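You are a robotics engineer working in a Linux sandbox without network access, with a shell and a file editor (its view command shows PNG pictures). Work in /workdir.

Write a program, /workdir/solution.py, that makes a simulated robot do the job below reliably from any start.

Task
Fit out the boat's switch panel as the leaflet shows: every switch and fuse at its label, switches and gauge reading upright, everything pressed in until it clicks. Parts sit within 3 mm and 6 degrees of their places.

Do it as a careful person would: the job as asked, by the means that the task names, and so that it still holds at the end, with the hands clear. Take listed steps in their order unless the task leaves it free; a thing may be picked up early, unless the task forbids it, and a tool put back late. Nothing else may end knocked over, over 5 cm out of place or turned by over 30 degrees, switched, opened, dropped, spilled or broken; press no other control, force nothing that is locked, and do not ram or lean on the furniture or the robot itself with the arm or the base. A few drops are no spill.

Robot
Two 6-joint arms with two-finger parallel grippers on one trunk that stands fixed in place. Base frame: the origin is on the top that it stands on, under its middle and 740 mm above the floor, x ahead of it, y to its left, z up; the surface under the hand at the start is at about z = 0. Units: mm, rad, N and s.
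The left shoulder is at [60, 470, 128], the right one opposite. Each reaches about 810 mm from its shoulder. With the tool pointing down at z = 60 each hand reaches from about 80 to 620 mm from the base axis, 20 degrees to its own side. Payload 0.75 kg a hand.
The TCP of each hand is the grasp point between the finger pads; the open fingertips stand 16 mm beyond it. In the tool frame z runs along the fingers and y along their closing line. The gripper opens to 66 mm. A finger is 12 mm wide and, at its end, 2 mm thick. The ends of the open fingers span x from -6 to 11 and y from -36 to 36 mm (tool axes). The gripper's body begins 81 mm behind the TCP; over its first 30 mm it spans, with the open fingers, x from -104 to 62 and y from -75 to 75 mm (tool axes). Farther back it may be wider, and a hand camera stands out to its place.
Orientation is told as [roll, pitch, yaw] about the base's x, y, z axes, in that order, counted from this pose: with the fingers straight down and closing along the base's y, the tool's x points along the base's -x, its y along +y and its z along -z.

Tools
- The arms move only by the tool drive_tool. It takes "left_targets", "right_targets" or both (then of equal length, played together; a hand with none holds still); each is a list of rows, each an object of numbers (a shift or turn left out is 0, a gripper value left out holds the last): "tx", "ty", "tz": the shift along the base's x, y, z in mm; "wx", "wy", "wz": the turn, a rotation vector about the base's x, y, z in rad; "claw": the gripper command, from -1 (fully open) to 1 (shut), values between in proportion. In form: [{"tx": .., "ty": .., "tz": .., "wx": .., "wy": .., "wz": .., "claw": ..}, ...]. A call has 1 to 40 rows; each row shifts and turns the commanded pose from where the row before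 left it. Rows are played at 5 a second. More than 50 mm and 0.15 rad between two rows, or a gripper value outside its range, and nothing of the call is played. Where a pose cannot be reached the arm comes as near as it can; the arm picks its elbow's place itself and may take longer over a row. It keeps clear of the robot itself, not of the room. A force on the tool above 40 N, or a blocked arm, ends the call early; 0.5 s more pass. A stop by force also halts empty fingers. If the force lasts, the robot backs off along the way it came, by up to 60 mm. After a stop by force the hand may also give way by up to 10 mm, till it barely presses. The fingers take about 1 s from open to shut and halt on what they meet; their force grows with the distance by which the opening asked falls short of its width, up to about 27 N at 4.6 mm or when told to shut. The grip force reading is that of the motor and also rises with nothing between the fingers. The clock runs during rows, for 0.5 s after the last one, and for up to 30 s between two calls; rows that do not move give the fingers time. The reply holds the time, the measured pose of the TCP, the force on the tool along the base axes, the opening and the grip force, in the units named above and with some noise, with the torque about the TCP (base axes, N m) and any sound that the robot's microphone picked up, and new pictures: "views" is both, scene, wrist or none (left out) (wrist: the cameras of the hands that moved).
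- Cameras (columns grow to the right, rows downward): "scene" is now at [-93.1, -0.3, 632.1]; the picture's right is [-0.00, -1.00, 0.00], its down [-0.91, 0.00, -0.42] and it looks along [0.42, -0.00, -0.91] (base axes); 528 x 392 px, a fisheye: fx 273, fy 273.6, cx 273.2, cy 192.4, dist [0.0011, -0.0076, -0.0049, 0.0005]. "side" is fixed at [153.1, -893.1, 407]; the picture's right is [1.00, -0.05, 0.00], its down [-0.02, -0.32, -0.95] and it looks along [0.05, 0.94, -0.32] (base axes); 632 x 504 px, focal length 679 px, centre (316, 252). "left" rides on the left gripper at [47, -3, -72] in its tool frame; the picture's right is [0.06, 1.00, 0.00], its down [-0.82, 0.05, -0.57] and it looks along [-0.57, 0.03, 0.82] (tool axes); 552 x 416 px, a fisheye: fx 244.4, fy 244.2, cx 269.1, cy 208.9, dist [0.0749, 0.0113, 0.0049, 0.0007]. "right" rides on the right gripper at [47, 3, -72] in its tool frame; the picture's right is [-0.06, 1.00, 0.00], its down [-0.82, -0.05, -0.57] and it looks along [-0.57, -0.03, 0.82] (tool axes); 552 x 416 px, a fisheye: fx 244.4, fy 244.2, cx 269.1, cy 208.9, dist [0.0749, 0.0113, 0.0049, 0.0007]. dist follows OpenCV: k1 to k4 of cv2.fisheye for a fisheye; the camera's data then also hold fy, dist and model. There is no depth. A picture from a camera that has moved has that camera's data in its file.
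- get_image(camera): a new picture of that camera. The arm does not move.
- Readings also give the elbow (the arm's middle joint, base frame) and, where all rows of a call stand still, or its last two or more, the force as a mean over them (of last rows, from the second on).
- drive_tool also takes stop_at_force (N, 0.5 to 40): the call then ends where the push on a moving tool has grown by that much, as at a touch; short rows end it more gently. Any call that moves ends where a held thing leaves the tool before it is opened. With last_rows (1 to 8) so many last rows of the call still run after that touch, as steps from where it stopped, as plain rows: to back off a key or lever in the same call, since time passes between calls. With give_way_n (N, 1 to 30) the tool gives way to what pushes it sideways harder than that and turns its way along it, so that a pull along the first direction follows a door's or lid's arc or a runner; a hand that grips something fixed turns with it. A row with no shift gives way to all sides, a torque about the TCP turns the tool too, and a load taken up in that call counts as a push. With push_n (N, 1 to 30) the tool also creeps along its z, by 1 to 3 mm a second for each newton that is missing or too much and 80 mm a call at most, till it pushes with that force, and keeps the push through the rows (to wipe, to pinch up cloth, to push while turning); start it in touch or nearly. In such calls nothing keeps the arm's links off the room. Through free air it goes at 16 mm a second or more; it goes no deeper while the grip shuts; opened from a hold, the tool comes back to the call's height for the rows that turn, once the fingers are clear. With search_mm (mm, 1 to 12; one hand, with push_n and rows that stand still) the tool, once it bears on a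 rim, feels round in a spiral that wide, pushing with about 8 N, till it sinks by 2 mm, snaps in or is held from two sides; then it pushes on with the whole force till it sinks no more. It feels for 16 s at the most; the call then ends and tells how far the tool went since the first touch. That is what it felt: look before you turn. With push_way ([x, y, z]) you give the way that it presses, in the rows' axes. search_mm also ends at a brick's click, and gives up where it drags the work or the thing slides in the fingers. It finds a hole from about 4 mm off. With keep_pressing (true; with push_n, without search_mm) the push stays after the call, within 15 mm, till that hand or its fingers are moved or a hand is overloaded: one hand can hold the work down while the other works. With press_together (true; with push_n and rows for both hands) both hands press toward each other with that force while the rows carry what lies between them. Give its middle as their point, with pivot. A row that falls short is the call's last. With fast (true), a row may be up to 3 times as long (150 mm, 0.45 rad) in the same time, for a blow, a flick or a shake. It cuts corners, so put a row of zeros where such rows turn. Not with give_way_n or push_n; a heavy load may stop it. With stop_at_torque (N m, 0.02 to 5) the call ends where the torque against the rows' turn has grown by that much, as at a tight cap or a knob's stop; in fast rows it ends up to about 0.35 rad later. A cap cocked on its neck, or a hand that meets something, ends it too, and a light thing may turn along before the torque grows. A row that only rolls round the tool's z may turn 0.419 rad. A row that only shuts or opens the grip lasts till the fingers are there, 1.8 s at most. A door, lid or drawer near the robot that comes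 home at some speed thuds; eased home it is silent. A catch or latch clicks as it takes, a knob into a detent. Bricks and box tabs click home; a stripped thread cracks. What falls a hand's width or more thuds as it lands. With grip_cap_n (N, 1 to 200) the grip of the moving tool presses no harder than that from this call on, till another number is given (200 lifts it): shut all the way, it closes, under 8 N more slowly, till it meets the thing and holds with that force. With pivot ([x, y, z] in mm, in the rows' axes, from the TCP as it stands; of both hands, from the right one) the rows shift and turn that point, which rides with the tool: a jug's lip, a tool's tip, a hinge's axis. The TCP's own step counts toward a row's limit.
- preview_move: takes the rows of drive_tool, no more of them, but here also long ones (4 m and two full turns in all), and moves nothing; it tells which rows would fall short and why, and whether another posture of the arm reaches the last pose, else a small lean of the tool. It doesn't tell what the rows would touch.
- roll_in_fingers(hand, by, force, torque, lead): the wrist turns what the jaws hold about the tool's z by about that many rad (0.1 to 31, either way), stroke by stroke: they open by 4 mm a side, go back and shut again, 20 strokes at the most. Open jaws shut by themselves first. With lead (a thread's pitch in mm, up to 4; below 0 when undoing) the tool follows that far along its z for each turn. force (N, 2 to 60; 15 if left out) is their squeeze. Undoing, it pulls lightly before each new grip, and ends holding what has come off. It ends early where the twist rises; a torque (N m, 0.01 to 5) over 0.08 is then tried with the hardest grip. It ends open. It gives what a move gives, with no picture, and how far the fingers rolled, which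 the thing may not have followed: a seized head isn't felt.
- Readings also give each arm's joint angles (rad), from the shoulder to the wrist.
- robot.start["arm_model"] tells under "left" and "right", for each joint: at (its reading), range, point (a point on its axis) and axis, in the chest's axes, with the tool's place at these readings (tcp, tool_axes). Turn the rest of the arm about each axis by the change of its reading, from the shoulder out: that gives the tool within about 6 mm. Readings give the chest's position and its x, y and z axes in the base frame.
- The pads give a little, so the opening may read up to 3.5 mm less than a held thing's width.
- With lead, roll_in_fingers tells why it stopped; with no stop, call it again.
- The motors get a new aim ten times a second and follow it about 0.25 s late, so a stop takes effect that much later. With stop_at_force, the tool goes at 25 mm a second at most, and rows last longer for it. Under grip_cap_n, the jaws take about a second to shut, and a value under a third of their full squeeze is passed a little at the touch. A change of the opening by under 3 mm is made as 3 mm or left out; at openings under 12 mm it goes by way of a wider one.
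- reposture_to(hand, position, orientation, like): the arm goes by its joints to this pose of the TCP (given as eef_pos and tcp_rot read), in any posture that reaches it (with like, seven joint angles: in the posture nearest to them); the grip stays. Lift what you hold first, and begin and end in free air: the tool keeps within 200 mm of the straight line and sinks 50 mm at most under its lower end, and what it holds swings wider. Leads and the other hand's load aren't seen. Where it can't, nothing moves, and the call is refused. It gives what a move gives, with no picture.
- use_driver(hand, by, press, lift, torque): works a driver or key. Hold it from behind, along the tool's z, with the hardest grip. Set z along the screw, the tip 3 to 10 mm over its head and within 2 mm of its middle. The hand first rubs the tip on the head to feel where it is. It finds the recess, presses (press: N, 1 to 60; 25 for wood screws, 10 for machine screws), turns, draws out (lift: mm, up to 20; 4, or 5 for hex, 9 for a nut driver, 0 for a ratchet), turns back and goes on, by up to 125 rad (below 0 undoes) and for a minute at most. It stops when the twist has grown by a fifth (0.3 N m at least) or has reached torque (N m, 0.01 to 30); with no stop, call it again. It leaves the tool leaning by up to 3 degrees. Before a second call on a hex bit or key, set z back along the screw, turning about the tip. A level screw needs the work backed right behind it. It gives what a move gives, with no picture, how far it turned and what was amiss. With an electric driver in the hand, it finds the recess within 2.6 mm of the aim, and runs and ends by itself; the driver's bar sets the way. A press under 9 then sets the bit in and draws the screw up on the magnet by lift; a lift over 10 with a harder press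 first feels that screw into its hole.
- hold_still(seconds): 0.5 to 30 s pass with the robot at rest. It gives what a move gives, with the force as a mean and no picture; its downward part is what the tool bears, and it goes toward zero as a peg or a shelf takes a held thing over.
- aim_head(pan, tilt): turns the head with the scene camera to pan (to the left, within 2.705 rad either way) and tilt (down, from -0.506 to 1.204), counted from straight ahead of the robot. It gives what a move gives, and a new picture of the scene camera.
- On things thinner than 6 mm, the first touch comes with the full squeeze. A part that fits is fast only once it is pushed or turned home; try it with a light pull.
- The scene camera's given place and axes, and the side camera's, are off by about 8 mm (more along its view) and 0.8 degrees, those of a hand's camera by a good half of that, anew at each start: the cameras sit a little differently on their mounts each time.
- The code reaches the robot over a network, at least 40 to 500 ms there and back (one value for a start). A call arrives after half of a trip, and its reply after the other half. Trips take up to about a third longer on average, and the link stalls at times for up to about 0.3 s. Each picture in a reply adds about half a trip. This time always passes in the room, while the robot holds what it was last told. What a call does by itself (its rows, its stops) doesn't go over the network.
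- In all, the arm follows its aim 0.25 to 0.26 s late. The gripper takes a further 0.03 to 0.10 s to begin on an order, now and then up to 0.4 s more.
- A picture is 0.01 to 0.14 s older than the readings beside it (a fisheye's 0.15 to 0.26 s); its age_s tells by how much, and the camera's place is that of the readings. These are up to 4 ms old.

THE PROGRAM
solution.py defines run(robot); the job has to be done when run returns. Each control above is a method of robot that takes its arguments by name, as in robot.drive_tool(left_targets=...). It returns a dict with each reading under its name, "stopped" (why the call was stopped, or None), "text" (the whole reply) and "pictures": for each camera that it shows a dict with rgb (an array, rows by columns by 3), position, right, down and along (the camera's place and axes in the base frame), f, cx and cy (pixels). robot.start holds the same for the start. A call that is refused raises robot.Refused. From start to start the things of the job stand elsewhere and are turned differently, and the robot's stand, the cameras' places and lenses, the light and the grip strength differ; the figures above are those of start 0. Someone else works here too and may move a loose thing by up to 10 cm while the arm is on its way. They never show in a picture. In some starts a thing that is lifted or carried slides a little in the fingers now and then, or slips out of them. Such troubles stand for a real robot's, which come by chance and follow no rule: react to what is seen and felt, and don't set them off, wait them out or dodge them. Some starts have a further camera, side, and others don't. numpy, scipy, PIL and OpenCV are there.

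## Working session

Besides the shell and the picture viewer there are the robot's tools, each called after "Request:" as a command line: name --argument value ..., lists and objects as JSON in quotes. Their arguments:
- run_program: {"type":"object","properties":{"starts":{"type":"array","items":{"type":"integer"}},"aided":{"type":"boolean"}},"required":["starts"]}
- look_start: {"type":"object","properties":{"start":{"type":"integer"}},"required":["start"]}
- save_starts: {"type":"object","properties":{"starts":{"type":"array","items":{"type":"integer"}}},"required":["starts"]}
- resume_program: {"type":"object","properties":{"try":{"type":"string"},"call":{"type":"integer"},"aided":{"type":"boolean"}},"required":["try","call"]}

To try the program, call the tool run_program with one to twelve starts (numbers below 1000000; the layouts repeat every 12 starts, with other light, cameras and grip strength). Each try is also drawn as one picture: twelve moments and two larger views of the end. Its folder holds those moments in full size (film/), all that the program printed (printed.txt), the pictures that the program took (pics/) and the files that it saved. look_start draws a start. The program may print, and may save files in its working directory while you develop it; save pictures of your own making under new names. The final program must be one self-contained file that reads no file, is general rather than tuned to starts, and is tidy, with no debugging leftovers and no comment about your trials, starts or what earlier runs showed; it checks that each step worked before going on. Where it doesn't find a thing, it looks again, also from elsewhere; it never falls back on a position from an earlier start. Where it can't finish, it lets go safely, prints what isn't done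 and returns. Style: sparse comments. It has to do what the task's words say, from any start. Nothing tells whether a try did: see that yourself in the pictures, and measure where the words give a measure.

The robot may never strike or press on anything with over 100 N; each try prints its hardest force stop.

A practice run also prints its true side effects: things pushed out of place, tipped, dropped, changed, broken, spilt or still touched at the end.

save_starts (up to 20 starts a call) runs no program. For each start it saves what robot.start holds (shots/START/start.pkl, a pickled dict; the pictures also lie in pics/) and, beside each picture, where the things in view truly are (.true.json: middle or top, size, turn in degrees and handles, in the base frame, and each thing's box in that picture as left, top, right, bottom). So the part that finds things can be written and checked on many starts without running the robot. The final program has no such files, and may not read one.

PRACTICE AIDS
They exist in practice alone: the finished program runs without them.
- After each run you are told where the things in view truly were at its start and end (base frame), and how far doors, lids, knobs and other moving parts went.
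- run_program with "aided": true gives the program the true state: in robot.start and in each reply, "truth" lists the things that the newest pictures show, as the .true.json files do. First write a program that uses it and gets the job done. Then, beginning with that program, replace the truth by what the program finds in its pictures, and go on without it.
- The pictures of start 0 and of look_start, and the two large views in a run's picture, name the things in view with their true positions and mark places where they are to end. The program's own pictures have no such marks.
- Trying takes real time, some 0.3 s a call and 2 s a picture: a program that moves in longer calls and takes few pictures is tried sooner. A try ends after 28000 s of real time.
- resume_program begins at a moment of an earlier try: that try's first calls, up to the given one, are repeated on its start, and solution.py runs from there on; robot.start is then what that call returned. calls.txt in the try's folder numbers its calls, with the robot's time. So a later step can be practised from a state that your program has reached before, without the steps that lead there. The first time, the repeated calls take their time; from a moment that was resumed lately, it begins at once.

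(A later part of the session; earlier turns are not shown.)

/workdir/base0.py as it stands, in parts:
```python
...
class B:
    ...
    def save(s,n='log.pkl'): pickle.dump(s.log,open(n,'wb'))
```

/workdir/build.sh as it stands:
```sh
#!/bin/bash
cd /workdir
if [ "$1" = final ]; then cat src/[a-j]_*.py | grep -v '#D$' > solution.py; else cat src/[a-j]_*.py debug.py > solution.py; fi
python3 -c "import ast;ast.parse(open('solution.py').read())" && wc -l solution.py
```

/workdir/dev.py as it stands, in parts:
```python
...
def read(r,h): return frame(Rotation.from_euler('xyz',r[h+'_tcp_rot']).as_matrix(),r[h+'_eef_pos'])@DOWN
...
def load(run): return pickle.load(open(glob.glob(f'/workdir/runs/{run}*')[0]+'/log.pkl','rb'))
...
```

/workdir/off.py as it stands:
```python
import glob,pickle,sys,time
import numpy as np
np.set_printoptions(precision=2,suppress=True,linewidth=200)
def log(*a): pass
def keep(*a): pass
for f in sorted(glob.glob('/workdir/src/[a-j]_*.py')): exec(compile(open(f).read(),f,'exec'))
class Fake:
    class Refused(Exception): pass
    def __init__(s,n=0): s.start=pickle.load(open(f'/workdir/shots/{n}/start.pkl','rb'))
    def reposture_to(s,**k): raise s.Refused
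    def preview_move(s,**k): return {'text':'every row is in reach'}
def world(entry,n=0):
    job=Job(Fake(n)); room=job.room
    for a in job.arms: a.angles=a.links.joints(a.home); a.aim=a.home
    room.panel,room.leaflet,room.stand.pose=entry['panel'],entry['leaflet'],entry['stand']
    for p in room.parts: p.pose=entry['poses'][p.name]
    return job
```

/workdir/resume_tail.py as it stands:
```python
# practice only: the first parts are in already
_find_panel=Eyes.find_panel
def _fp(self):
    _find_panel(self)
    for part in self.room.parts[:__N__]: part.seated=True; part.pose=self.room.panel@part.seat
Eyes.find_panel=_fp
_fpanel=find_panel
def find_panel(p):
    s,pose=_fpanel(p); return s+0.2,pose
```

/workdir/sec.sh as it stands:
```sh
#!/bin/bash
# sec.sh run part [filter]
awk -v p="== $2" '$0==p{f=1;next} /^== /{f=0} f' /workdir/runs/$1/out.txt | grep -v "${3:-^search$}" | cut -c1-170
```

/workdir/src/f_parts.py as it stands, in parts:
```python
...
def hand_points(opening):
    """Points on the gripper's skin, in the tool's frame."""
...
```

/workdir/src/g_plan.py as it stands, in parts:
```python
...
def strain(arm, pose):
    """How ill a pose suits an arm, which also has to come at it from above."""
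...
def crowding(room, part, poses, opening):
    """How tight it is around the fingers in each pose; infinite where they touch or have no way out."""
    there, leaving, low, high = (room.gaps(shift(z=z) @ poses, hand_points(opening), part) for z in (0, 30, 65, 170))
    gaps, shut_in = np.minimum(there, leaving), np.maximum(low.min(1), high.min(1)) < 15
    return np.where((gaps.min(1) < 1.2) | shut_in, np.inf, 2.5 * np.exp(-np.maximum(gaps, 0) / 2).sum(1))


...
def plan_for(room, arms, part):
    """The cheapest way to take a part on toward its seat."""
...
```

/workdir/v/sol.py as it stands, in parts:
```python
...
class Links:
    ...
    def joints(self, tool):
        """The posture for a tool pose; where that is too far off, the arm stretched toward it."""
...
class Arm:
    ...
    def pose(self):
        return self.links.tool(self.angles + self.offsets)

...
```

```bash
cd /workdir && tail -60 runs/049_start513/calls.txt | cut -c1-200 | head -40; head -40 runs/049_start513/out.txt | cut -c1-160
```

```text
242 426.3 s preview_move
243 426.6 s preview_move
244 435.4 s drive_tool
245 438.0 s drive_tool
246 439.6 s drive_tool
247 440.8 s drive_tool
248 442.7 s preview_move
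249 443.1 s preview_move
250 447.2 s drive_tool
251 449.0 s drive_tool
252 449.3 s preview_move
253 458.1 s drive_tool
254 459.4 s aim_head
255 461.3 s preview_move
256 461.6 s preview_move
257 467.0 s drive_tool
258 469.2 s drive_tool
259 469.5 s preview_move
260 474.9 s drive_tool
261 476.2 s aim_head
262 478.2 s preview_move
263 478.5 s preview_move
264 483.9 s drive_tool
265 486.0 s drive_tool
266 486.3 s preview_move
267 491.7 s drive_tool
268 493.0 s aim_head
269 495.0 s preview_move
270 495.3 s preview_move
271 500.7 s drive_tool
272 502.9 s drive_tool
273 503.2 s preview_move
274 508.6 s drive_tool
275 509.4 s preview_move
276 509.7 s preview_move
277 515.1 s drive_tool
278 517.3 s drive_tool
279 517.6 s preview_move
280 523.0 s drive_tool
281 524.3 s aim_head
find panel 0.77
overview 0.80
leaflet 0.57 [-118. -13.5]
panel q 0.81 sup 564 [ 7.1 -2.7 0.5 0.9 0. 1.5]
panel q 0.84 sup 336 [-0.5 0.2 2.2 0.2 0.4 -0. ]
panel q 0.89 sup 527 [-0.5 0.5 0.9 -0.1 0.2 -0. ]
panel q 0.78 sup 629 [ 0.6 0.1 -0.4 0.1 -0.6 -0. ]
panel q 0.87 sup 864 [ 0.1 0.1 0.1 0.1 -0. -0. ]
calibrated 5 [-0.1 0.4 -0.2 0.5 -0.4 1.3]
panel q 0.81 sup 606 [ 9.3 1.5 11.6 -1. -1.9 -1.1]
panel q 0.76 sup 478 [ 1.5 1.7 1. 0.2 -0.2 0. ]
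panel q 0.89 sup 777 [ 0.5 0.6 0.5 0. -0. 0. ]
panel q 0.77 sup 603 [-0.3 0.2 0.2 0.4 -0.1 0.1]
panel q 0.82 sup 870 [ 0.4 0. 0.1 0.2 0. -0. ]
calibrated 5 [-1.2 0.3 0.4 0.8 1.8 -1.8]
overview 0.81
leaflet 0.58 [-116.9 -6.7]
overview 0.81
stand 0.58
search gauge 0.94 outlet 0.88 dust cap 0.87 blue switch 0.84 white switch 0.82 red switch 0.78 yellow switch 0.76 green switch 0.69
== red switch
plan right 0 0.00 53 True True [ 121.9 -122.4 28. ] 0
pre 0.85 [ 0.4 1. 0.3 0. 0. -0.3]
marks 0.71746963 0.00
TRUE pre [ 5.4 1.5 -0. ] tilt 0 0 yaw 1
plan right 0 0.00 53 True True [ 121.9 -122.4 28. ] 0
pre 0.83 [-0.1 0.1 -0.1 0. -0. 0. ]
marks 0.66041386 0.00
TRUE pre [5.5 1.7 0. ] tilt 0 0 yaw 1
grip 38.00 [ 0.4 0.4 -0.3 -0.1 0.1 -0.5]
hold firm q 0.69 like 0.81 merit 6.40 [-0.7 -0.1 0.4 -0.4 0.3 0.1]
TRUE held [-0.9 -5.8 -0.5] tilt 0 1 yaw 0
panel q 0.82 sup 632 [ 0.1 0.3 -0.2 0.1 -0.1 -0. ]
hold firm q 0.72 like 0.90 merit 6.47 [-0.2 -0.1 0.3 -0.1 0.1 -0.1]
TRUE held [-0.3 -3.6 -0. ] tilt 0 1 yaw 0
 hover [ 0.9 -0. 25.1 -0.2 -0.2 0.8] -3
 dip [-0.3 0.6 17. 0.1 1. 0.6] 0
 push [ 0. 0. -4.] [-0.2 0.5 13.5 -0. 0.6 0.2] 5
 deep [ 0.6 0.7 2. 0. -0.1 0.2] 6
 push [ 0 0 -6] [-0.1 0.5 1.3 0.2 0.2 0.2] 9
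```

```bash
cd /workdir && export OMP_NUM_THREADS=1 && cat > o3.py <<'E'
exec(open('off.py').read())
K=pickle.load(open('runs/049_start513/log.pkl','rb'))
pre=[k for k in K if k['tag']=='pre' and k['part']=='yellow switch']
for i in (2,3,4,-1):
    e=pre[i]; job=world(e,9); room=job.room
    part=[p for p in room.parts if p.name=='yellow switch'][0]
    for p in room.parts[:4]: p.seated=True
    print(i,part.pose[:3,3],'z axis',part.pose[:3,2],'y',part.pose[:3,1])
    grips=part.grips
    tools=part.pose@np.array([g.pose for g in grips])
    steep=(tools[:,2,2]<-np.cos(0.98))&(np.abs(tools[:,2,1])<0.3)
    if i==-1:
      for g,t,s in zip(grips,tools,steep):
        if s:
            pts=hand_points(g.width+8)
            gaps=room.gaps(t[None],pts,part)[0]
            print(round(np.degrees(g.angle)),round(g.slant,1),g.by_head,'tilt',round(np.degrees(np.arccos(-t[2,2]))),'crowd',crowding(room,part,t[None],g.width+8),'strain',[round(strain(a,t),2) for a in job.arms],'gap',gaps.min().round(1),gaps.argmin(), job.arms[1].links.joints(t))
    pl=plan_for(room,job.arms,part); print(pl and (pl.arm.hand,pl.grip.angle,pl.grip.slant,pl.to_seat))
E
python3 o3.py
```

```text
2 [  -9.49 -217.27   10.21] z axis [ 0.62 -0.78  0.1 ] y [ 0.78  0.62 -0.01]
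('right', 0.0, np.float64(-0.9), False)
3 [  -9.35 -218.01   10.43] z axis [ 0.62 -0.78  0.08] y [-0.78 -0.62 -0.01]
None
4 [  -9.41 -216.95   10.85] z axis [ 0.63 -0.78  0.06] y [-0.78 -0.63 -0.  ]
None
-1 [  -9.64 -216.9    11.29] z axis [ 0.64 -0.77  0.05] y [-0.77 -0.64  0.  ]
0 -1.2 True tilt 19 crowd [0.04] strain [inf, 0.0] gap 9.1 0 [ 1.61 -0.29  2.67  0.39  0.54 -0.97]
0 -1.1 True tilt 24 crowd [0.05] strain [inf, 0.0] gap 8.7 0 [ 1.54 -0.31  2.73  0.63  0.49 -1.25]
0 -1.0 True tilt 30 crowd [0.09] strain [inf, 0.0] gap 8.2 8 [ 1.45 -0.32  2.78  0.91  0.48 -1.59]
0 -0.9 True tilt 36 crowd [inf] strain [inf, np.float64(0.06)] gap -2.0 8 [ 1.36 -0.31  2.83  1.2   0.52 -1.95]
0 -0.8 True tilt 41 crowd [inf] strain [inf, np.float64(0.15)] gap -8.5 8 [ 1.26 -0.27  2.88  1.43  0.6  -2.27]
0 -0.7 True tilt 47 crowd [inf] strain [inf, np.float64(0.25)] gap -11.5 8 [ 1.15 -0.2   2.92  1.59  0.72 -2.55]
0 -0.6 True tilt 53 crowd [inf] strain [inf, np.float64(0.4)] gap -11.7 8 [ 1.04 -0.09  2.95  1.69  0.86 -2.78]
180 0.6 True tilt 53 crowd [inf] strain [inf, np.float64(0.45)] gap -18.5 0 [ 1.01 -0.05  2.96  1.7   0.87  0.29]
180 0.7 True tilt 47 crowd [inf] strain [inf, np.float64(0.31)] gap -11.8 8 [ 1.11 -0.17  2.93  1.61  0.74  0.53]
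180 0.8 True tilt 41 crowd [inf] strain [inf, np.float64(0.18)] gap -10.4 9 [ 1.22 -0.25  2.9   1.45  0.62  0.81]
180 0.9 True tilt 36 crowd [inf] strain [inf, np.float64(0.09)] gap -5.6 8 [ 1.32 -0.3   2.85  1.22  0.53  1.13]
180 1.0 True tilt 30 crowd [inf] strain [inf, 0.0] gap -3.5 8 [ 1.42 -0.32  2.8   0.94  0.48  1.49]
180 1.1 True tilt 24 crowd [inf] strain [inf, 0.0] gap 0.0 8 [ 1.51 -0.32  2.74  0.65  0.49  1.84]
180 1.2 True tilt 19 crowd [0.2] strain [inf, 0.0] gap 5.5 8 [ 1.59 -0.3   2.69  0.41  0.54  2.14]
0 0.7 False tilt 53 crowd [inf] strain [np.float64(1.91), 0.0] gap -35.4 10 [ 2.    0.55  1.82 -0.21  1.67 -0.19]
0 0.8 False tilt 47 crowd [inf] strain [inf, 0.0] gap -24.7 10 [ 1.99  0.48  1.88 -0.2   1.59 -0.19]
0 0.9 False tilt 41 crowd [inf] strain [inf, 0.0] gap -13.1 10 [ 1.98  0.41  1.93 -0.18  1.5  -0.21]
0 1.0 False tilt 35 crowd [inf] strain [inf, 0.0] gap -4.2 10 [ 1.97  0.34  1.99 -0.17  1.41 -0.22]
0 1.1 False tilt 30 crowd [0.51] strain [inf, 0.0] gap 3.5 10 [ 1.95  0.27  2.05 -0.15  1.32 -0.23]
0 1.2 False tilt 24 crowd [0.07] strain [inf, 0.0] gap 7.8 0 [ 1.94  0.21  2.12 -0.14  1.22 -0.26]
0 1.3 False tilt 18 crowd [0.06] strain [inf, 0.0] gap 8.1 0 [ 1.92  0.14  2.18 -0.12  1.13 -0.28]
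0 1.4 False tilt 13 crowd [0.05] strain [inf, 0.0] gap 8.6 0 [ 1.89  0.07  2.25 -0.09  1.03 -0.32]
0 1.5 False tilt 7 crowd [0.04] strain [inf, 0.0] gap 9.0 0 [ 1.87  0.01  2.31 -0.05  0.93 -0.37]
0 1.6 False tilt 1 crowd [0.04] strain [inf, 0.0] gap 9.5 0 [ 1.83 -0.05  2.38 -0.01  0.83 -0.43]
0 1.7 False tilt 5 crowd [0.04] strain [inf, 0.0] gap 9.2 0 [ 1.8  -0.11  2.45  0.06  0.73 -0.51]
0 1.8 False tilt 10 crowd [0.05] strain [inf, 0.0] gap 8.7 0 [ 1.75 -0.16  2.52  0.15  0.63 -0.63]
180 -1.8 False tilt 10 crowd [0.05] strain [inf, 0.0] gap 8.8 0 [ 1.74 -0.17  2.54  0.16  0.63  2.49]
180 -1.7 False tilt 5 crowd [0.04] strain [inf, 0.0] gap 9.2 0 [ 1.78 -0.13  2.47  0.06  0.73  2.62]
180 -1.6 False tilt 1 crowd [0.04] strain [inf, 0.0] gap 9.5 0 [ 1.82 -0.07  2.4  -0.01  0.83  2.7 ]
180 -1.5 False tilt 7 crowd [0.04] strain [inf, np.float64(0.03)] gap 9.0 0 [ 1.86 -0.01  2.34 -0.06  0.93  2.77]
180 -1.4 False tilt 13 crowd [0.05] strain [inf, np.float64(0.2)] gap 8.5 0 [ 1.88  0.05  2.27 -0.09  1.03  2.82]
180 -1.3 False tilt 18 crowd [0.06] strain [inf, np.float64(0.34)] gap 8.0 0 [ 1.91  0.12  2.2  -0.12  1.13  2.85]
180 -1.2 False tilt 24 crowd [0.07] strain [inf, np.float64(0.44)] gap 7.6 0 [ 1.93  0.18  2.14 -0.14  1.22  2.88]
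180 -1.1 False tilt 30 crowd [0.08] strain [inf, np.float64(0.53)] gap 7.2 0 [ 1.95  0.25  2.07 -0.16  1.32  2.9 ]
180 -1.0 False tilt 35 crowd [0.09] strain [inf, np.float64(0.59)] gap 6.9 0 [ 1.96  0.32  2.01 -0.17  1.41  2.92]
180 -0.9 False tilt 41 crowd [0.11] strain [inf, np.float64(0.64)] gap 6.6 0 [ 1.98  0.39  1.95 -0.19  1.5   2.93]
180 -0.8 False tilt 47 crowd [0.79] strain [inf, np.float64(0.68)] gap 2.6 10 [ 1.99  0.46  1.89 -0.2   1.59  2.94]
180 -0.7 False tilt 53 crowd [inf] strain [np.float64(2.15), np.float64(0.71)] gap -5.7 10 [ 2.    0.53  1.84 -0.21  1.68  2.95]
None
```

```bash
cd /workdir && ls runs/048_start513/pics | grep png | tail -24 | tr '\n' ' '; cat lastpics.py; sed -n 1,5p runs/048_start513/calls.txt; cat runs/048_start513/pics/589_left.json; ls runs/048_start513
```

```text
416_left.png 424_left.png 444_left.png 449_left.png 459_left.png 467_left.png 472_left.png 485_left.png 490_left.png 495_left.png 499_left.png 509_left.png 534_left.png 539_left.png 544_left.png 549_left.png 553_left.png 558_left.png 589_left.png 617_left.png 648_left.png 672_left.png 694_left.png 705_left.png import sys,glob
from PIL import Image,ImageDraw
run,a,b=sys.argv[1],int(sys.argv[2]),int(sys.argv[3])
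n=lambda f:int(f.split('/')[-1].split('_')[0])
fs=sorted(glob.glob(f'runs/{run}/pics/*.png'),key=n)[a:b or None]
im=Image.new('RGB',(3*552,(len(fs)+2)//3*330))
for i,f in enumerate(fs):
    p=Image.open(f).crop((0,0,552,330)); ImageDraw.Draw(p).text((5,5),f.split('/')[-1],fill='yellow'); im.paste(p,(i%3*552,i//3*330))
im.save('v/a.png')
1 0.9 s reposture_to
2 1.9 s reposture_to
3 4.7 s drive_tool
4 5.9 s drive_tool
5 10.4 s drive_tool
{"position": [84.6, 71.9, 166.6], "right": [-0.899, 0.4303, -0.0815], "down": [0.3261, 0.7821, 0.5311], "along": [0.2923, 0.4509, -0.8434], "f": 244.4, "cx": 269.1, "cy": 208.9, "fy": 244.2, "dist": [0.0749, 0.0113, 0.0049, 0.0007], "model": "fisheye", "age_s": 0.212}calls.txt
film
film.png
pics
printed.txt
solution.py
```

```bash
cd /workdir && python3 - <<'E'
from PIL import Image,ImageDraw
import glob
ids=[534,539,544,549,553,558,589,617,648]
im=Image.new('RGB',(3*520,3*480))
for i,n in enumerate(ids):
    p=Image.open(f'runs/048_start513/pics/{n}_left.png').crop((170,70,378,262)).resize((520,480),Image.BICUBIC).rotate(180); ImageDraw.Draw(p).text((5,5),str(n),fill='yellow'); im.paste(p,(i%3*520,i//3*480))
im.save('v/a.png')
E
sed -n '525,625p' runs/048_start513/calls.txt | awk '{printf "%s:%s:%s ", $1,$2,substr($4,1,4)}'
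```

```text
525:899.6:driv 526:901.2:driv 527:902.8:driv 528:904.8:driv 529:906.2:driv 530:907.6:driv 531:909.2:driv 532:910.8:driv 533:912.4:driv 534:914.0:driv 535:915.6:driv 536:917.2:driv 537:918.4:driv 538:920.8:driv 539:922.4:driv 540:924.0:driv 541:925.6:driv 542:927.2:driv 543:928.4:driv 544:930.0:driv 545:931.6:driv 546:933.2:driv 547:934.9:driv 548:936.5:driv 549:938.2:driv 550:939.8:driv 551:941.4:driv 552:943.1:driv 553:944.7:driv 554:946.3:driv 555:947.9:driv 556:949.5:driv 557:951.1:driv 558:953.1:driv 559:954.5:driv 560:955.9:driv 561:957.5:driv 562:959.1:driv 563:960.7:driv 564:962.0:driv 565:966.1:driv 566:967.7:driv 567:969.4:driv 568:971.0:driv 569:972.5:driv 570:974.2:driv 571:975.8:driv 572:977.0:driv 573:978.2:driv 574:979.5:driv 575:981.1:driv 576:982.4:driv 577:984.0:driv 578:985.6:driv 579:987.2:driv 580:988.8:driv 581:990.4:driv 582:992.0:driv 583:993.6:driv 584:995.2:driv 585:997.4:driv 586:998.9:driv 587:1000.3:driv 588:1001.9:driv 589:1003.5:driv 590:1005.1:driv 591:1006.7:driv 592:1008.3:driv 593:1009.9:driv 594:1011.1:driv 595:1013.3:driv 596:1014.9:driv 597:1016.5:driv 598:1018.1:driv 599:1019.7:driv 600:1020.9:driv 601:1022.5:driv 602:1024.1:driv 603:1025.7:driv 604:1027.3:driv 605:1028.9:driv 606:1030.5:driv 607:1032.1:driv 608:1033.7:driv 609:1035.7:driv 610:1037.1:driv 611:1038.5:driv 612:1039.7:driv 613:1041.4:driv 614:1043.0:driv 615:1044.6:driv 616:1045.8:driv 617:1047.0:driv 618:1049.1:driv 619:1050.3:driv 620:1051.9:driv 621:1053.5:driv 622:1055.1:driv 623:1056.3:driv 624:1057.9:driv 625:1059.5:driv 
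```

View /workdir/v/a.png

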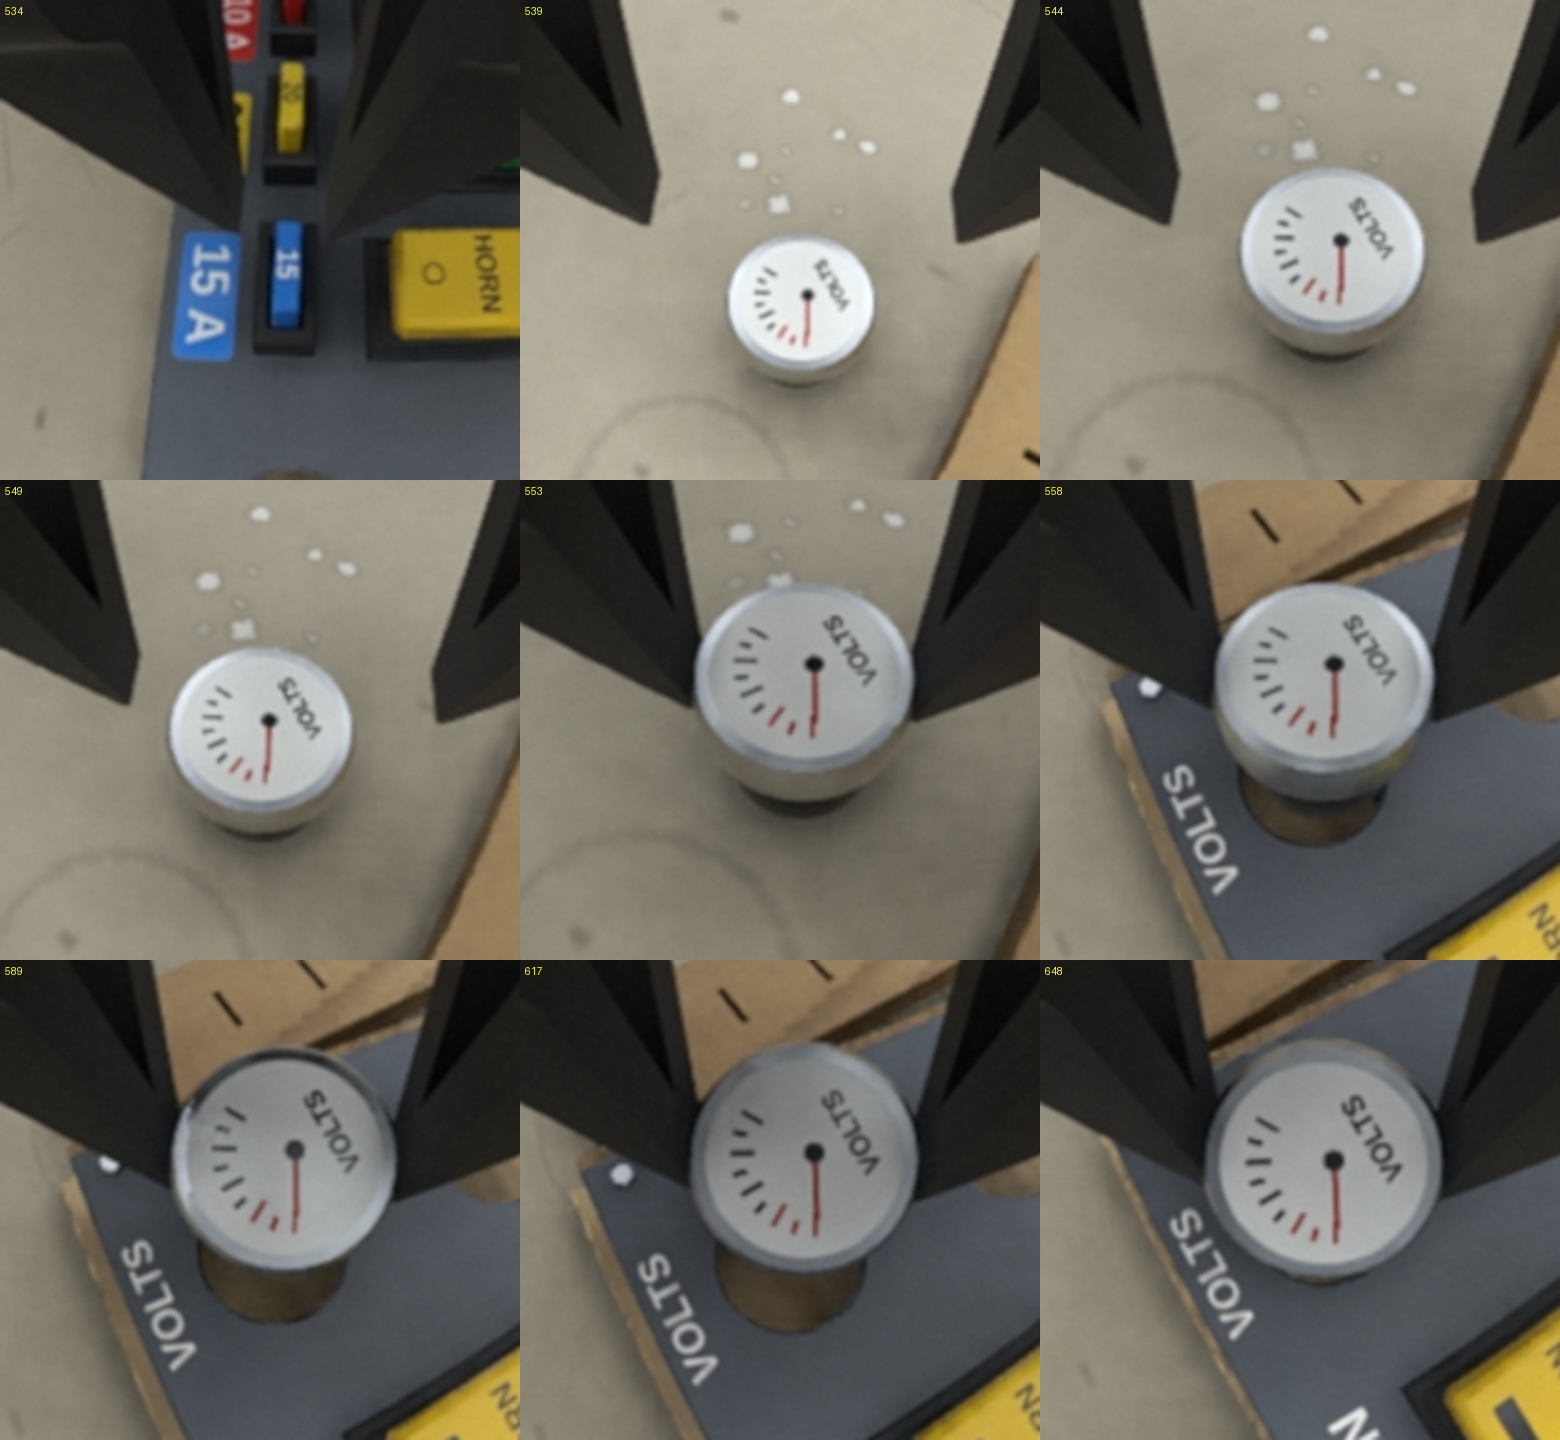

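```bash
cd /workdir && python3 - <<'E'
L=[l.split() for l in open('runs/048_start513/calls.txt')]
import collections
print(len(L),collections.Counter(l[3] for l in L))
k=0;t0=0
for l in L:
    t=float(l[1])
    if l[3]!='preview_move': k+=1
    if 480<=int(l[0])<=560: print(l[0],k,l[3][:5],round(t-t0,1),end=' | ')
    t0=t
E
tail -5 runs/048_start513/calls.txt; ls runs/048_start513/pics | grep png | head -30 | tr '\n' ' '; head -40 runs/048_start513/calls.txt | tr '\n' ' '
```

```text
664 Counter({'drive_tool': 550, 'preview_move': 108, 'aim_head': 4, 'reposture_to': 2})
480 382 drive 2.2 | 481 383 drive 1.2 | 482 384 drive 2.8 | 483 385 drive 2.2 | 484 385 previ 1.2 | 485 385 previ 0.3 | 486 385 previ 0.3 | 487 386 drive 6.4 | 488 387 drive 1.2 | 489 387 previ 1.4 | 490 387 previ 0.3 | 491 387 previ 0.3 | 492 388 drive 2.6 | 493 389 drive 1.2 | 494 389 previ 1.4 | 495 389 previ 0.3 | 496 389 previ 0.3 | 497 390 drive 2.4 | 498 391 drive 1.2 | 499 392 drive 2.7 | 500 393 drive 1.6 | 501 394 drive 1.6 | 502 395 drive 2.4 | 503 396 drive 4.3 | 504 396 previ 0.3 | 505 397 drive 4.4 | 506 398 drive 1.4 | 507 399 drive 1.2 | 508 400 drive 2.3 | 509 401 drive 1.6 | 510 402 drive 1.6 | 511 403 drive 1.6 | 512 404 drive 1.7 | 513 405 drive 1.6 | 514 406 drive 1.6 | 515 407 drive 1.6 | 516 408 drive 1.5 | 517 409 drive 1.7 | 518 410 drive 1.6 | 519 411 drive 1.6 | 520 412 drive 1.6 | 521 413 drive 1.6 | 522 414 drive 1.6 | 523 415 drive 1.6 | 524 416 drive 1.6 | 525 417 drive 1.6 | 526 418 drive 1.6 | 527 419 drive 1.6 | 528 420 drive 2.0 | 529 421 drive 1.4 | 530 422 drive 1.4 | 531 423 drive 1.6 | 532 424 drive 1.6 | 533 425 drive 1.6 | 534 426 drive 1.6 | 535 427 drive 1.6 | 536 428 drive 1.6 | 537 429 drive 1.2 | 538 430 drive 2.4 | 539 431 drive 1.6 | 540 432 drive 1.6 | 541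 433 drive 1.6 | 542 434 drive 1.6 | 543 435 drive 1.2 | 544 436 drive 1.6 | 545 437 drive 1.6 | 546 438 drive 1.6 | 547 439 drive 1.7 | 548 440 drive 1.6 | 549 441 drive 1.7 | 550 442 drive 1.6 | 551 443 drive 1.6 | 552 444 drive 1.7 | 553 445 drive 1.6 | 554 446 drive 1.6 | 555 447 drive 1.6 | 556 448 drive 1.6 | 557 449 drive 1.6 | 558 450 drive 2.0 | 559 451 drive 1.4 | 560 452 drive 1.4 | 660 1115.6 s drive_tool
661 1117.0 s drive_tool
662 1118.3 s drive_tool
663 1119.7 s drive_tool
664 1121.0 s drive_tool
000_left.png 000_right.png 000_scene.png 000_side.png 004_left.png 007_right.png 009_scene.png 010_scene.png 013_left.png 017_left.png 021_left.png 025_left.png 029_left.png 036_right.png 040_right.png 044_right.png 048_right.png 052_right.png 056_right.png 060_scene.png 061_scene.png 067_right.png 072_right.png 077_right.png 090_right.png 117_right.png 123_right.png 135_right.png 138_right.png 144_right.png 1 0.9 s reposture_to 2 1.9 s reposture_to 3 4.7 s drive_tool 4 5.9 s drive_tool 5 10.4 s drive_tool 6 11.6 s drive_tool 7 13.4 s aim_head 8 16.9 s aim_head 9 18.3 s preview_move 10 18.6 s preview_move 11 23.1 s drive_tool 12 24.2 s preview_move 13 24.5 s preview_move 14 30.1 s drive_tool 15 31.0 s preview_move 16 31.3 s preview_move 17 38.5 s drive_tool 18 39.2 s preview_move 19 39.5 s preview_move 20 46.9 s drive_tool 21 47.6 s preview_move 22 47.9 s preview_move 23 53.3 s drive_tool 24 54.0 s preview_move 25 54.3 s preview_move 26 59.5 s drive_tool 27 59.8 s preview_move 28 64.2 s drive_tool 29 65.4 s preview_move 30 65.7 s preview_move 31 71.3 s drive_tool 32 72.3 s preview_move 33 72.6 s preview_move 34 79.5 s drive_tool 35 80.2 s preview_move 36 80.5 s preview_move 37 87.7 s drive_tool 38 88.5 s preview_move 39 88.8 s preview_move 40 94.0 s drive_tool 
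```

```bash
cd /workdir && python3 - <<'E'
import glob,itertools
for d in sorted(glob.glob('runs/048_*')):
    L=[l.split() for l in open(d+'/calls.txt')]
    t=[float(l[1]) for l in L]; dt=[b-a for a,b in zip(t,t[1:])]
    import collections
    m=collections.Counter(round(x,1) for x,l in zip(dt,L[1:]) if l[3]=='drive_tool').most_common(1)[0][0]
    runs=[len(list(g)) for k,g in itertools.groupby(dt,lambda x:m-0.55<x<m+0.15 ) if k]
    print(d[-3:],len(L),m,[r for r in runs if r>=9])
E
./build.sh && sed 's/__N__/10/' resume_tail.py >> solution.py
```

```text
504 591 1.6 [14, 9, 12, 17, 11, 14, 12, 12]
505 598 1.4 [17, 11, 12, 21, 18, 14, 21, 13, 17, 9]
506 640 1.5 [13, 16, 17, 10, 18, 18, 13, 11]
507 672 1.6 [12, 13, 20, 11, 19, 18, 12, 10, 19, 12]
508 649 1.5 [11, 11, 18, 13, 15, 14, 13, 16, 11, 16, 17]
509 637 1.7 [13, 15, 13, 12, 11, 15, 13, 12, 15]
510 642 1.4 [17, 19, 19, 18, 12, 11, 16, 11, 10]
511 564 1.4 [21, 13, 10, 11, 15, 12, 12, 13, 11, 12]
512 626 1.5 [14, 15, 16, 14, 17, 19, 9, 15, 14, 12]
513 664 1.6 [13, 10, 12, 15, 15, 13, 19, 9, 19, 19, 9, 13, 13, 14]
514 605 1.4 [14, 19, 12, 15, 22, 9, 10, 13]
515 622 1.7 [14, 11, 13, 14, 14, 19, 18, 15, 13, 13]
1988 solution.py
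```

Request:
resume_program --try "048_start513" --call 483 --aided true

```text
start 513: the program ran to its end; ended at 1161 s after 162 calls; force stops 0; side effects: none; picture: runs/050_start513/film.png
truly, at the start (base frame, mm): red rocker switch middle [190.0, -283.0, 18.0], turned 91.0 degrees; white rocker switch middle [305.0, -112.0, 18.0], turned 109.0 degrees; blue rocker switch middle [180.0, -233.0, 18.0], turned 122.0 degrees; green rocker switch middle [229.0, -107.0, 18.0], turned 103.0 degrees; yellow rocker switch middle [87.0, -226.0, 18.0], turned 63.0 degrees; orange fuse middle [174.0, 188.0, 17.0], turned 96.0 degrees; purple fuse middle [106.0, 181.0, 17.0], turned 96.0 degrees; red fuse middle [241.0, 195.0, 17.0], turned 96.0 degrees; yellow fuse middle [140.0, 185.0, 17.0], turned 96.0 degrees; blue fuse middle [208.0, 192.0, 17.0], turned 96.0 degrees; volt gauge middle [200.0, 267.0, 17.0], turned 64.0 degrees; power outlet middle [-5.0, 226.0, 20.0], turned 124.0 degrees; rubber dust cap middle [85.0, 267.0, 12.0], turned 70.0 degrees; fuse stand middle [174.0, 188.0, 7.0], turned -174.0 degrees
truly, at the end (base frame, mm): red rocker switch middle [125.0, -122.0, 46.0], turned 90.0 degrees; white rocker switch middle [125.0, -80.0, 46.0], turned 90.0 degrees; blue rocker switch middle [125.0, -38.0, 46.0], turned 90.0 degrees; green rocker switch middle [125.0, 4.0, 46.0], turned 90.0 degrees; yellow rocker switch middle [125.0, 46.0, 46.0], turned 90.0 degrees; orange fuse middle [167.0, -122.0, 59.0], turned 90.0 degrees; purple fuse middle [167.0, -80.0, 59.0], turned 90.0 degrees; red fuse middle [167.0, -38.0, 59.0], turned 90.0 degrees; yellow fuse middle [167.0, 4.0, 59.0], turned 90.0 degrees; blue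 fuse middle [167.0, 46.0, 59.0], turned 89.0 degrees; volt gauge middle [106.0, 98.0, 41.0], turned 90.0 degrees; power outlet middle [164.0, 98.0, 38.0], turned -88.0 degrees; rubber dust cap middle [164.0, 98.0, 61.0], turned -141.0 degrees; fuse stand middle [171.0, 188.0, 7.0], turned -174.0 degrees; motor rotor middle [115.0, 790.0, 50.0], turned 100.0 degrees
```

```bash
cd /workdir && ./sec.sh 050_start513 gauge; ./sec.sh 050_start513 outlet; cat > trm.py <<'E'
import pickle,sys,numpy as np
np.set_printoptions(precision=1,suppress=True,linewidth=200)
T=pickle.load(open(f'runs/{sys.argv[1]}/trace.pkl','rb'))
a,b=float(sys.argv[2]),float(sys.argv[3]); last=None
for t in T:
    if a<=t['time']<=b and last is not None:
        print(round(t['time']),t['by'][-3:-1] if t['by'][-1]=='drive' else t['by'][-2:],'daim',(t['aim']-last['aim'])*1e3,'dq',(t['q']-last['q'])*1e3,'lag',(t['aim']-t['q'])[[1,3,4]]*1e3,'L',t['lags'][:,3]*1e3,t['lags'][:,4]*1e3)
    last=t
E
grep '\*\*\*' runs/050_start513/out.txt
```

```text
plan left 45 0.00 49.50 True True [104.8 97.7 24. ] 0
pre 0.72 [ 0.1 1.4 -0. -0. 0. -0. ]
marks 0.81 63.50
TRUE pre [0.1 1.7 0. ] tilt 0 0 yaw 0
plan left 330 0.00 49.50 True True [104.8 97.7 24. ] 0
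pre 0.69 [-0.2 -0.1 -0.1 0.1 0.1 -0. ]
marks 0.82 -0.50
TRUE pre [0.1 1.9 0.1] tilt 0 0 yaw 1
grip 34.40 [-0.6 -0. -0.1 0.1 0.2 0.2]
hold firm q 0.47 like 0.89 merit 6.06 [ 0.2 -0.1 0.2 -0.2 0.6 -0. ]
hold loose q 0.56 like 0.63 merit 5.56 [ 1.8 -0. -4.5 -0.2 -0.2 -0. ]
TRUE held [-0.1 1.3 -0.3] tilt 0 1 yaw 0
panel q 0.88 sup 282 [-1. 0.2 0.4 0.3 0.3 0.1]
hold firm q 0.28 like 0.88 merit 5.47 [-0.4 -0. -0. 0. -0.2 0. ]
hold loose q 0.85 like 0.36 merit 5.28 [ 5.4 -0.1 -9.8 0.2 0.1 0.1]
TRUE held [-0.9 -1.9 -0.1] tilt 6 5 yaw 0
 hover [-1.3 -1.2 30.9 -5.9 0.3 -0.9] 0
 dip [ 0.7 -0.4 19.4 -5.1 -0.9 -1. ] 4
 push [ 0. 2. -4.] [ 1.6 -0.2 14.2 -4.9 -0.1 0.9] 1
 deep [ 1.2 0.1 1. 0.2 -0.3 -0.3] 7
 push [ 0 0 -6] [ 0.8 -0.1 0.8 0. -0.1 -0.3] 14
 push [ 0 0 -10] [ 0.7 -0.2 0.7 -0. -0. -0.3] 18
*** snap 1011.90
 push [ 0 0 -14] [ 1. 0.2 0.1 -0.1 -0. -0.4] 20
panel q 0.84 sup 224 [ 0.5 -0.5 -0.2 0.3 -0. 0.2]
sits q 0.54 rate 0.87 marks 0.81 [ 0.2 -0.2 0.1 0.1 0.1 -0. ]
TRUE sits [ 1.5 0.2 -0.1] tilt 0 0 yaw 1
seated True True
plan left 255 0.00 49.90 True True [162.2 97.1 18. ] 0
pre 0.97 [-0.9 0.9 0. -0.1 0.1 0. ]
TRUE pre [ 0.8 -0.4 0.6] tilt 0 0 yaw -56
plan left 255 0.00 49.90 True True [162.2 97.1 18. ] 0
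pre 0.97 [-0.2 -0.2 -0. -0.2 0.1 0. ]
TRUE pre [ 0.9 -0.3 0.6] tilt 0 0 yaw -56
grip 34.20 [-0.4 0.6 -0.2 -0.3 -0.1 0. ]
hold firm q 0.63 like 0.61 merit 5.57 [-0.1 -0. 0. 0.1 -0.3 -0. ]
TRUE held [ 0.4 1.2 -0.6] tilt 0 1 yaw -56
panel q 0.82 sup 264 [ 0.1 -0.1 -0.2 0.3 -0. 0.1]
hold firm q 0.79 like 0.53 merit 5.39 [-0.4 0. 0.1 0.3 0.1 0. ]
TRUE held [-1.4 -0.4 -0.8] tilt 6 6 yaw -56
 hover [-0.3 -1.5 35.4 -5.9 -0. -0.3] -1
 dip [ 0.9 0. 24.8 -4.6 -0.8 -0.3] 1
 deep [ 0.4 -0.7 2. -0. -0.2 -0.3] 4
 push [ 0 0 -6] [ 0.6 -0.3 0.8 -0.1 -0.2 -0.4] 10
 push [ 0 0 -10] [ 0.7 -0.3 0.7 -0.1 -0.3 -0.4] 16
 push [ 0 0 -14] [ 0.8 -0.2 0.6 -0.1 -0.3 -0.4] 20
*** snap 1071.90
 push [ 0 0 -18] [ 0.7 -0. -0.6 -0.1 -0.3 -0.3] 23
panel q 0.82 sup 292 [ 0. -0.3 0. 0.3 0.1 0. ]
sits q 0.88 rate 0.01 marks 0.00 [-0. 0. 0.4 -0. 0. -0. ]
TRUE sits [2. 0.9 0.3] tilt 0 0 yaw -57
seated True True
*** snap 1011.90
*** snap 1071.90
*** snap 1147.00
```

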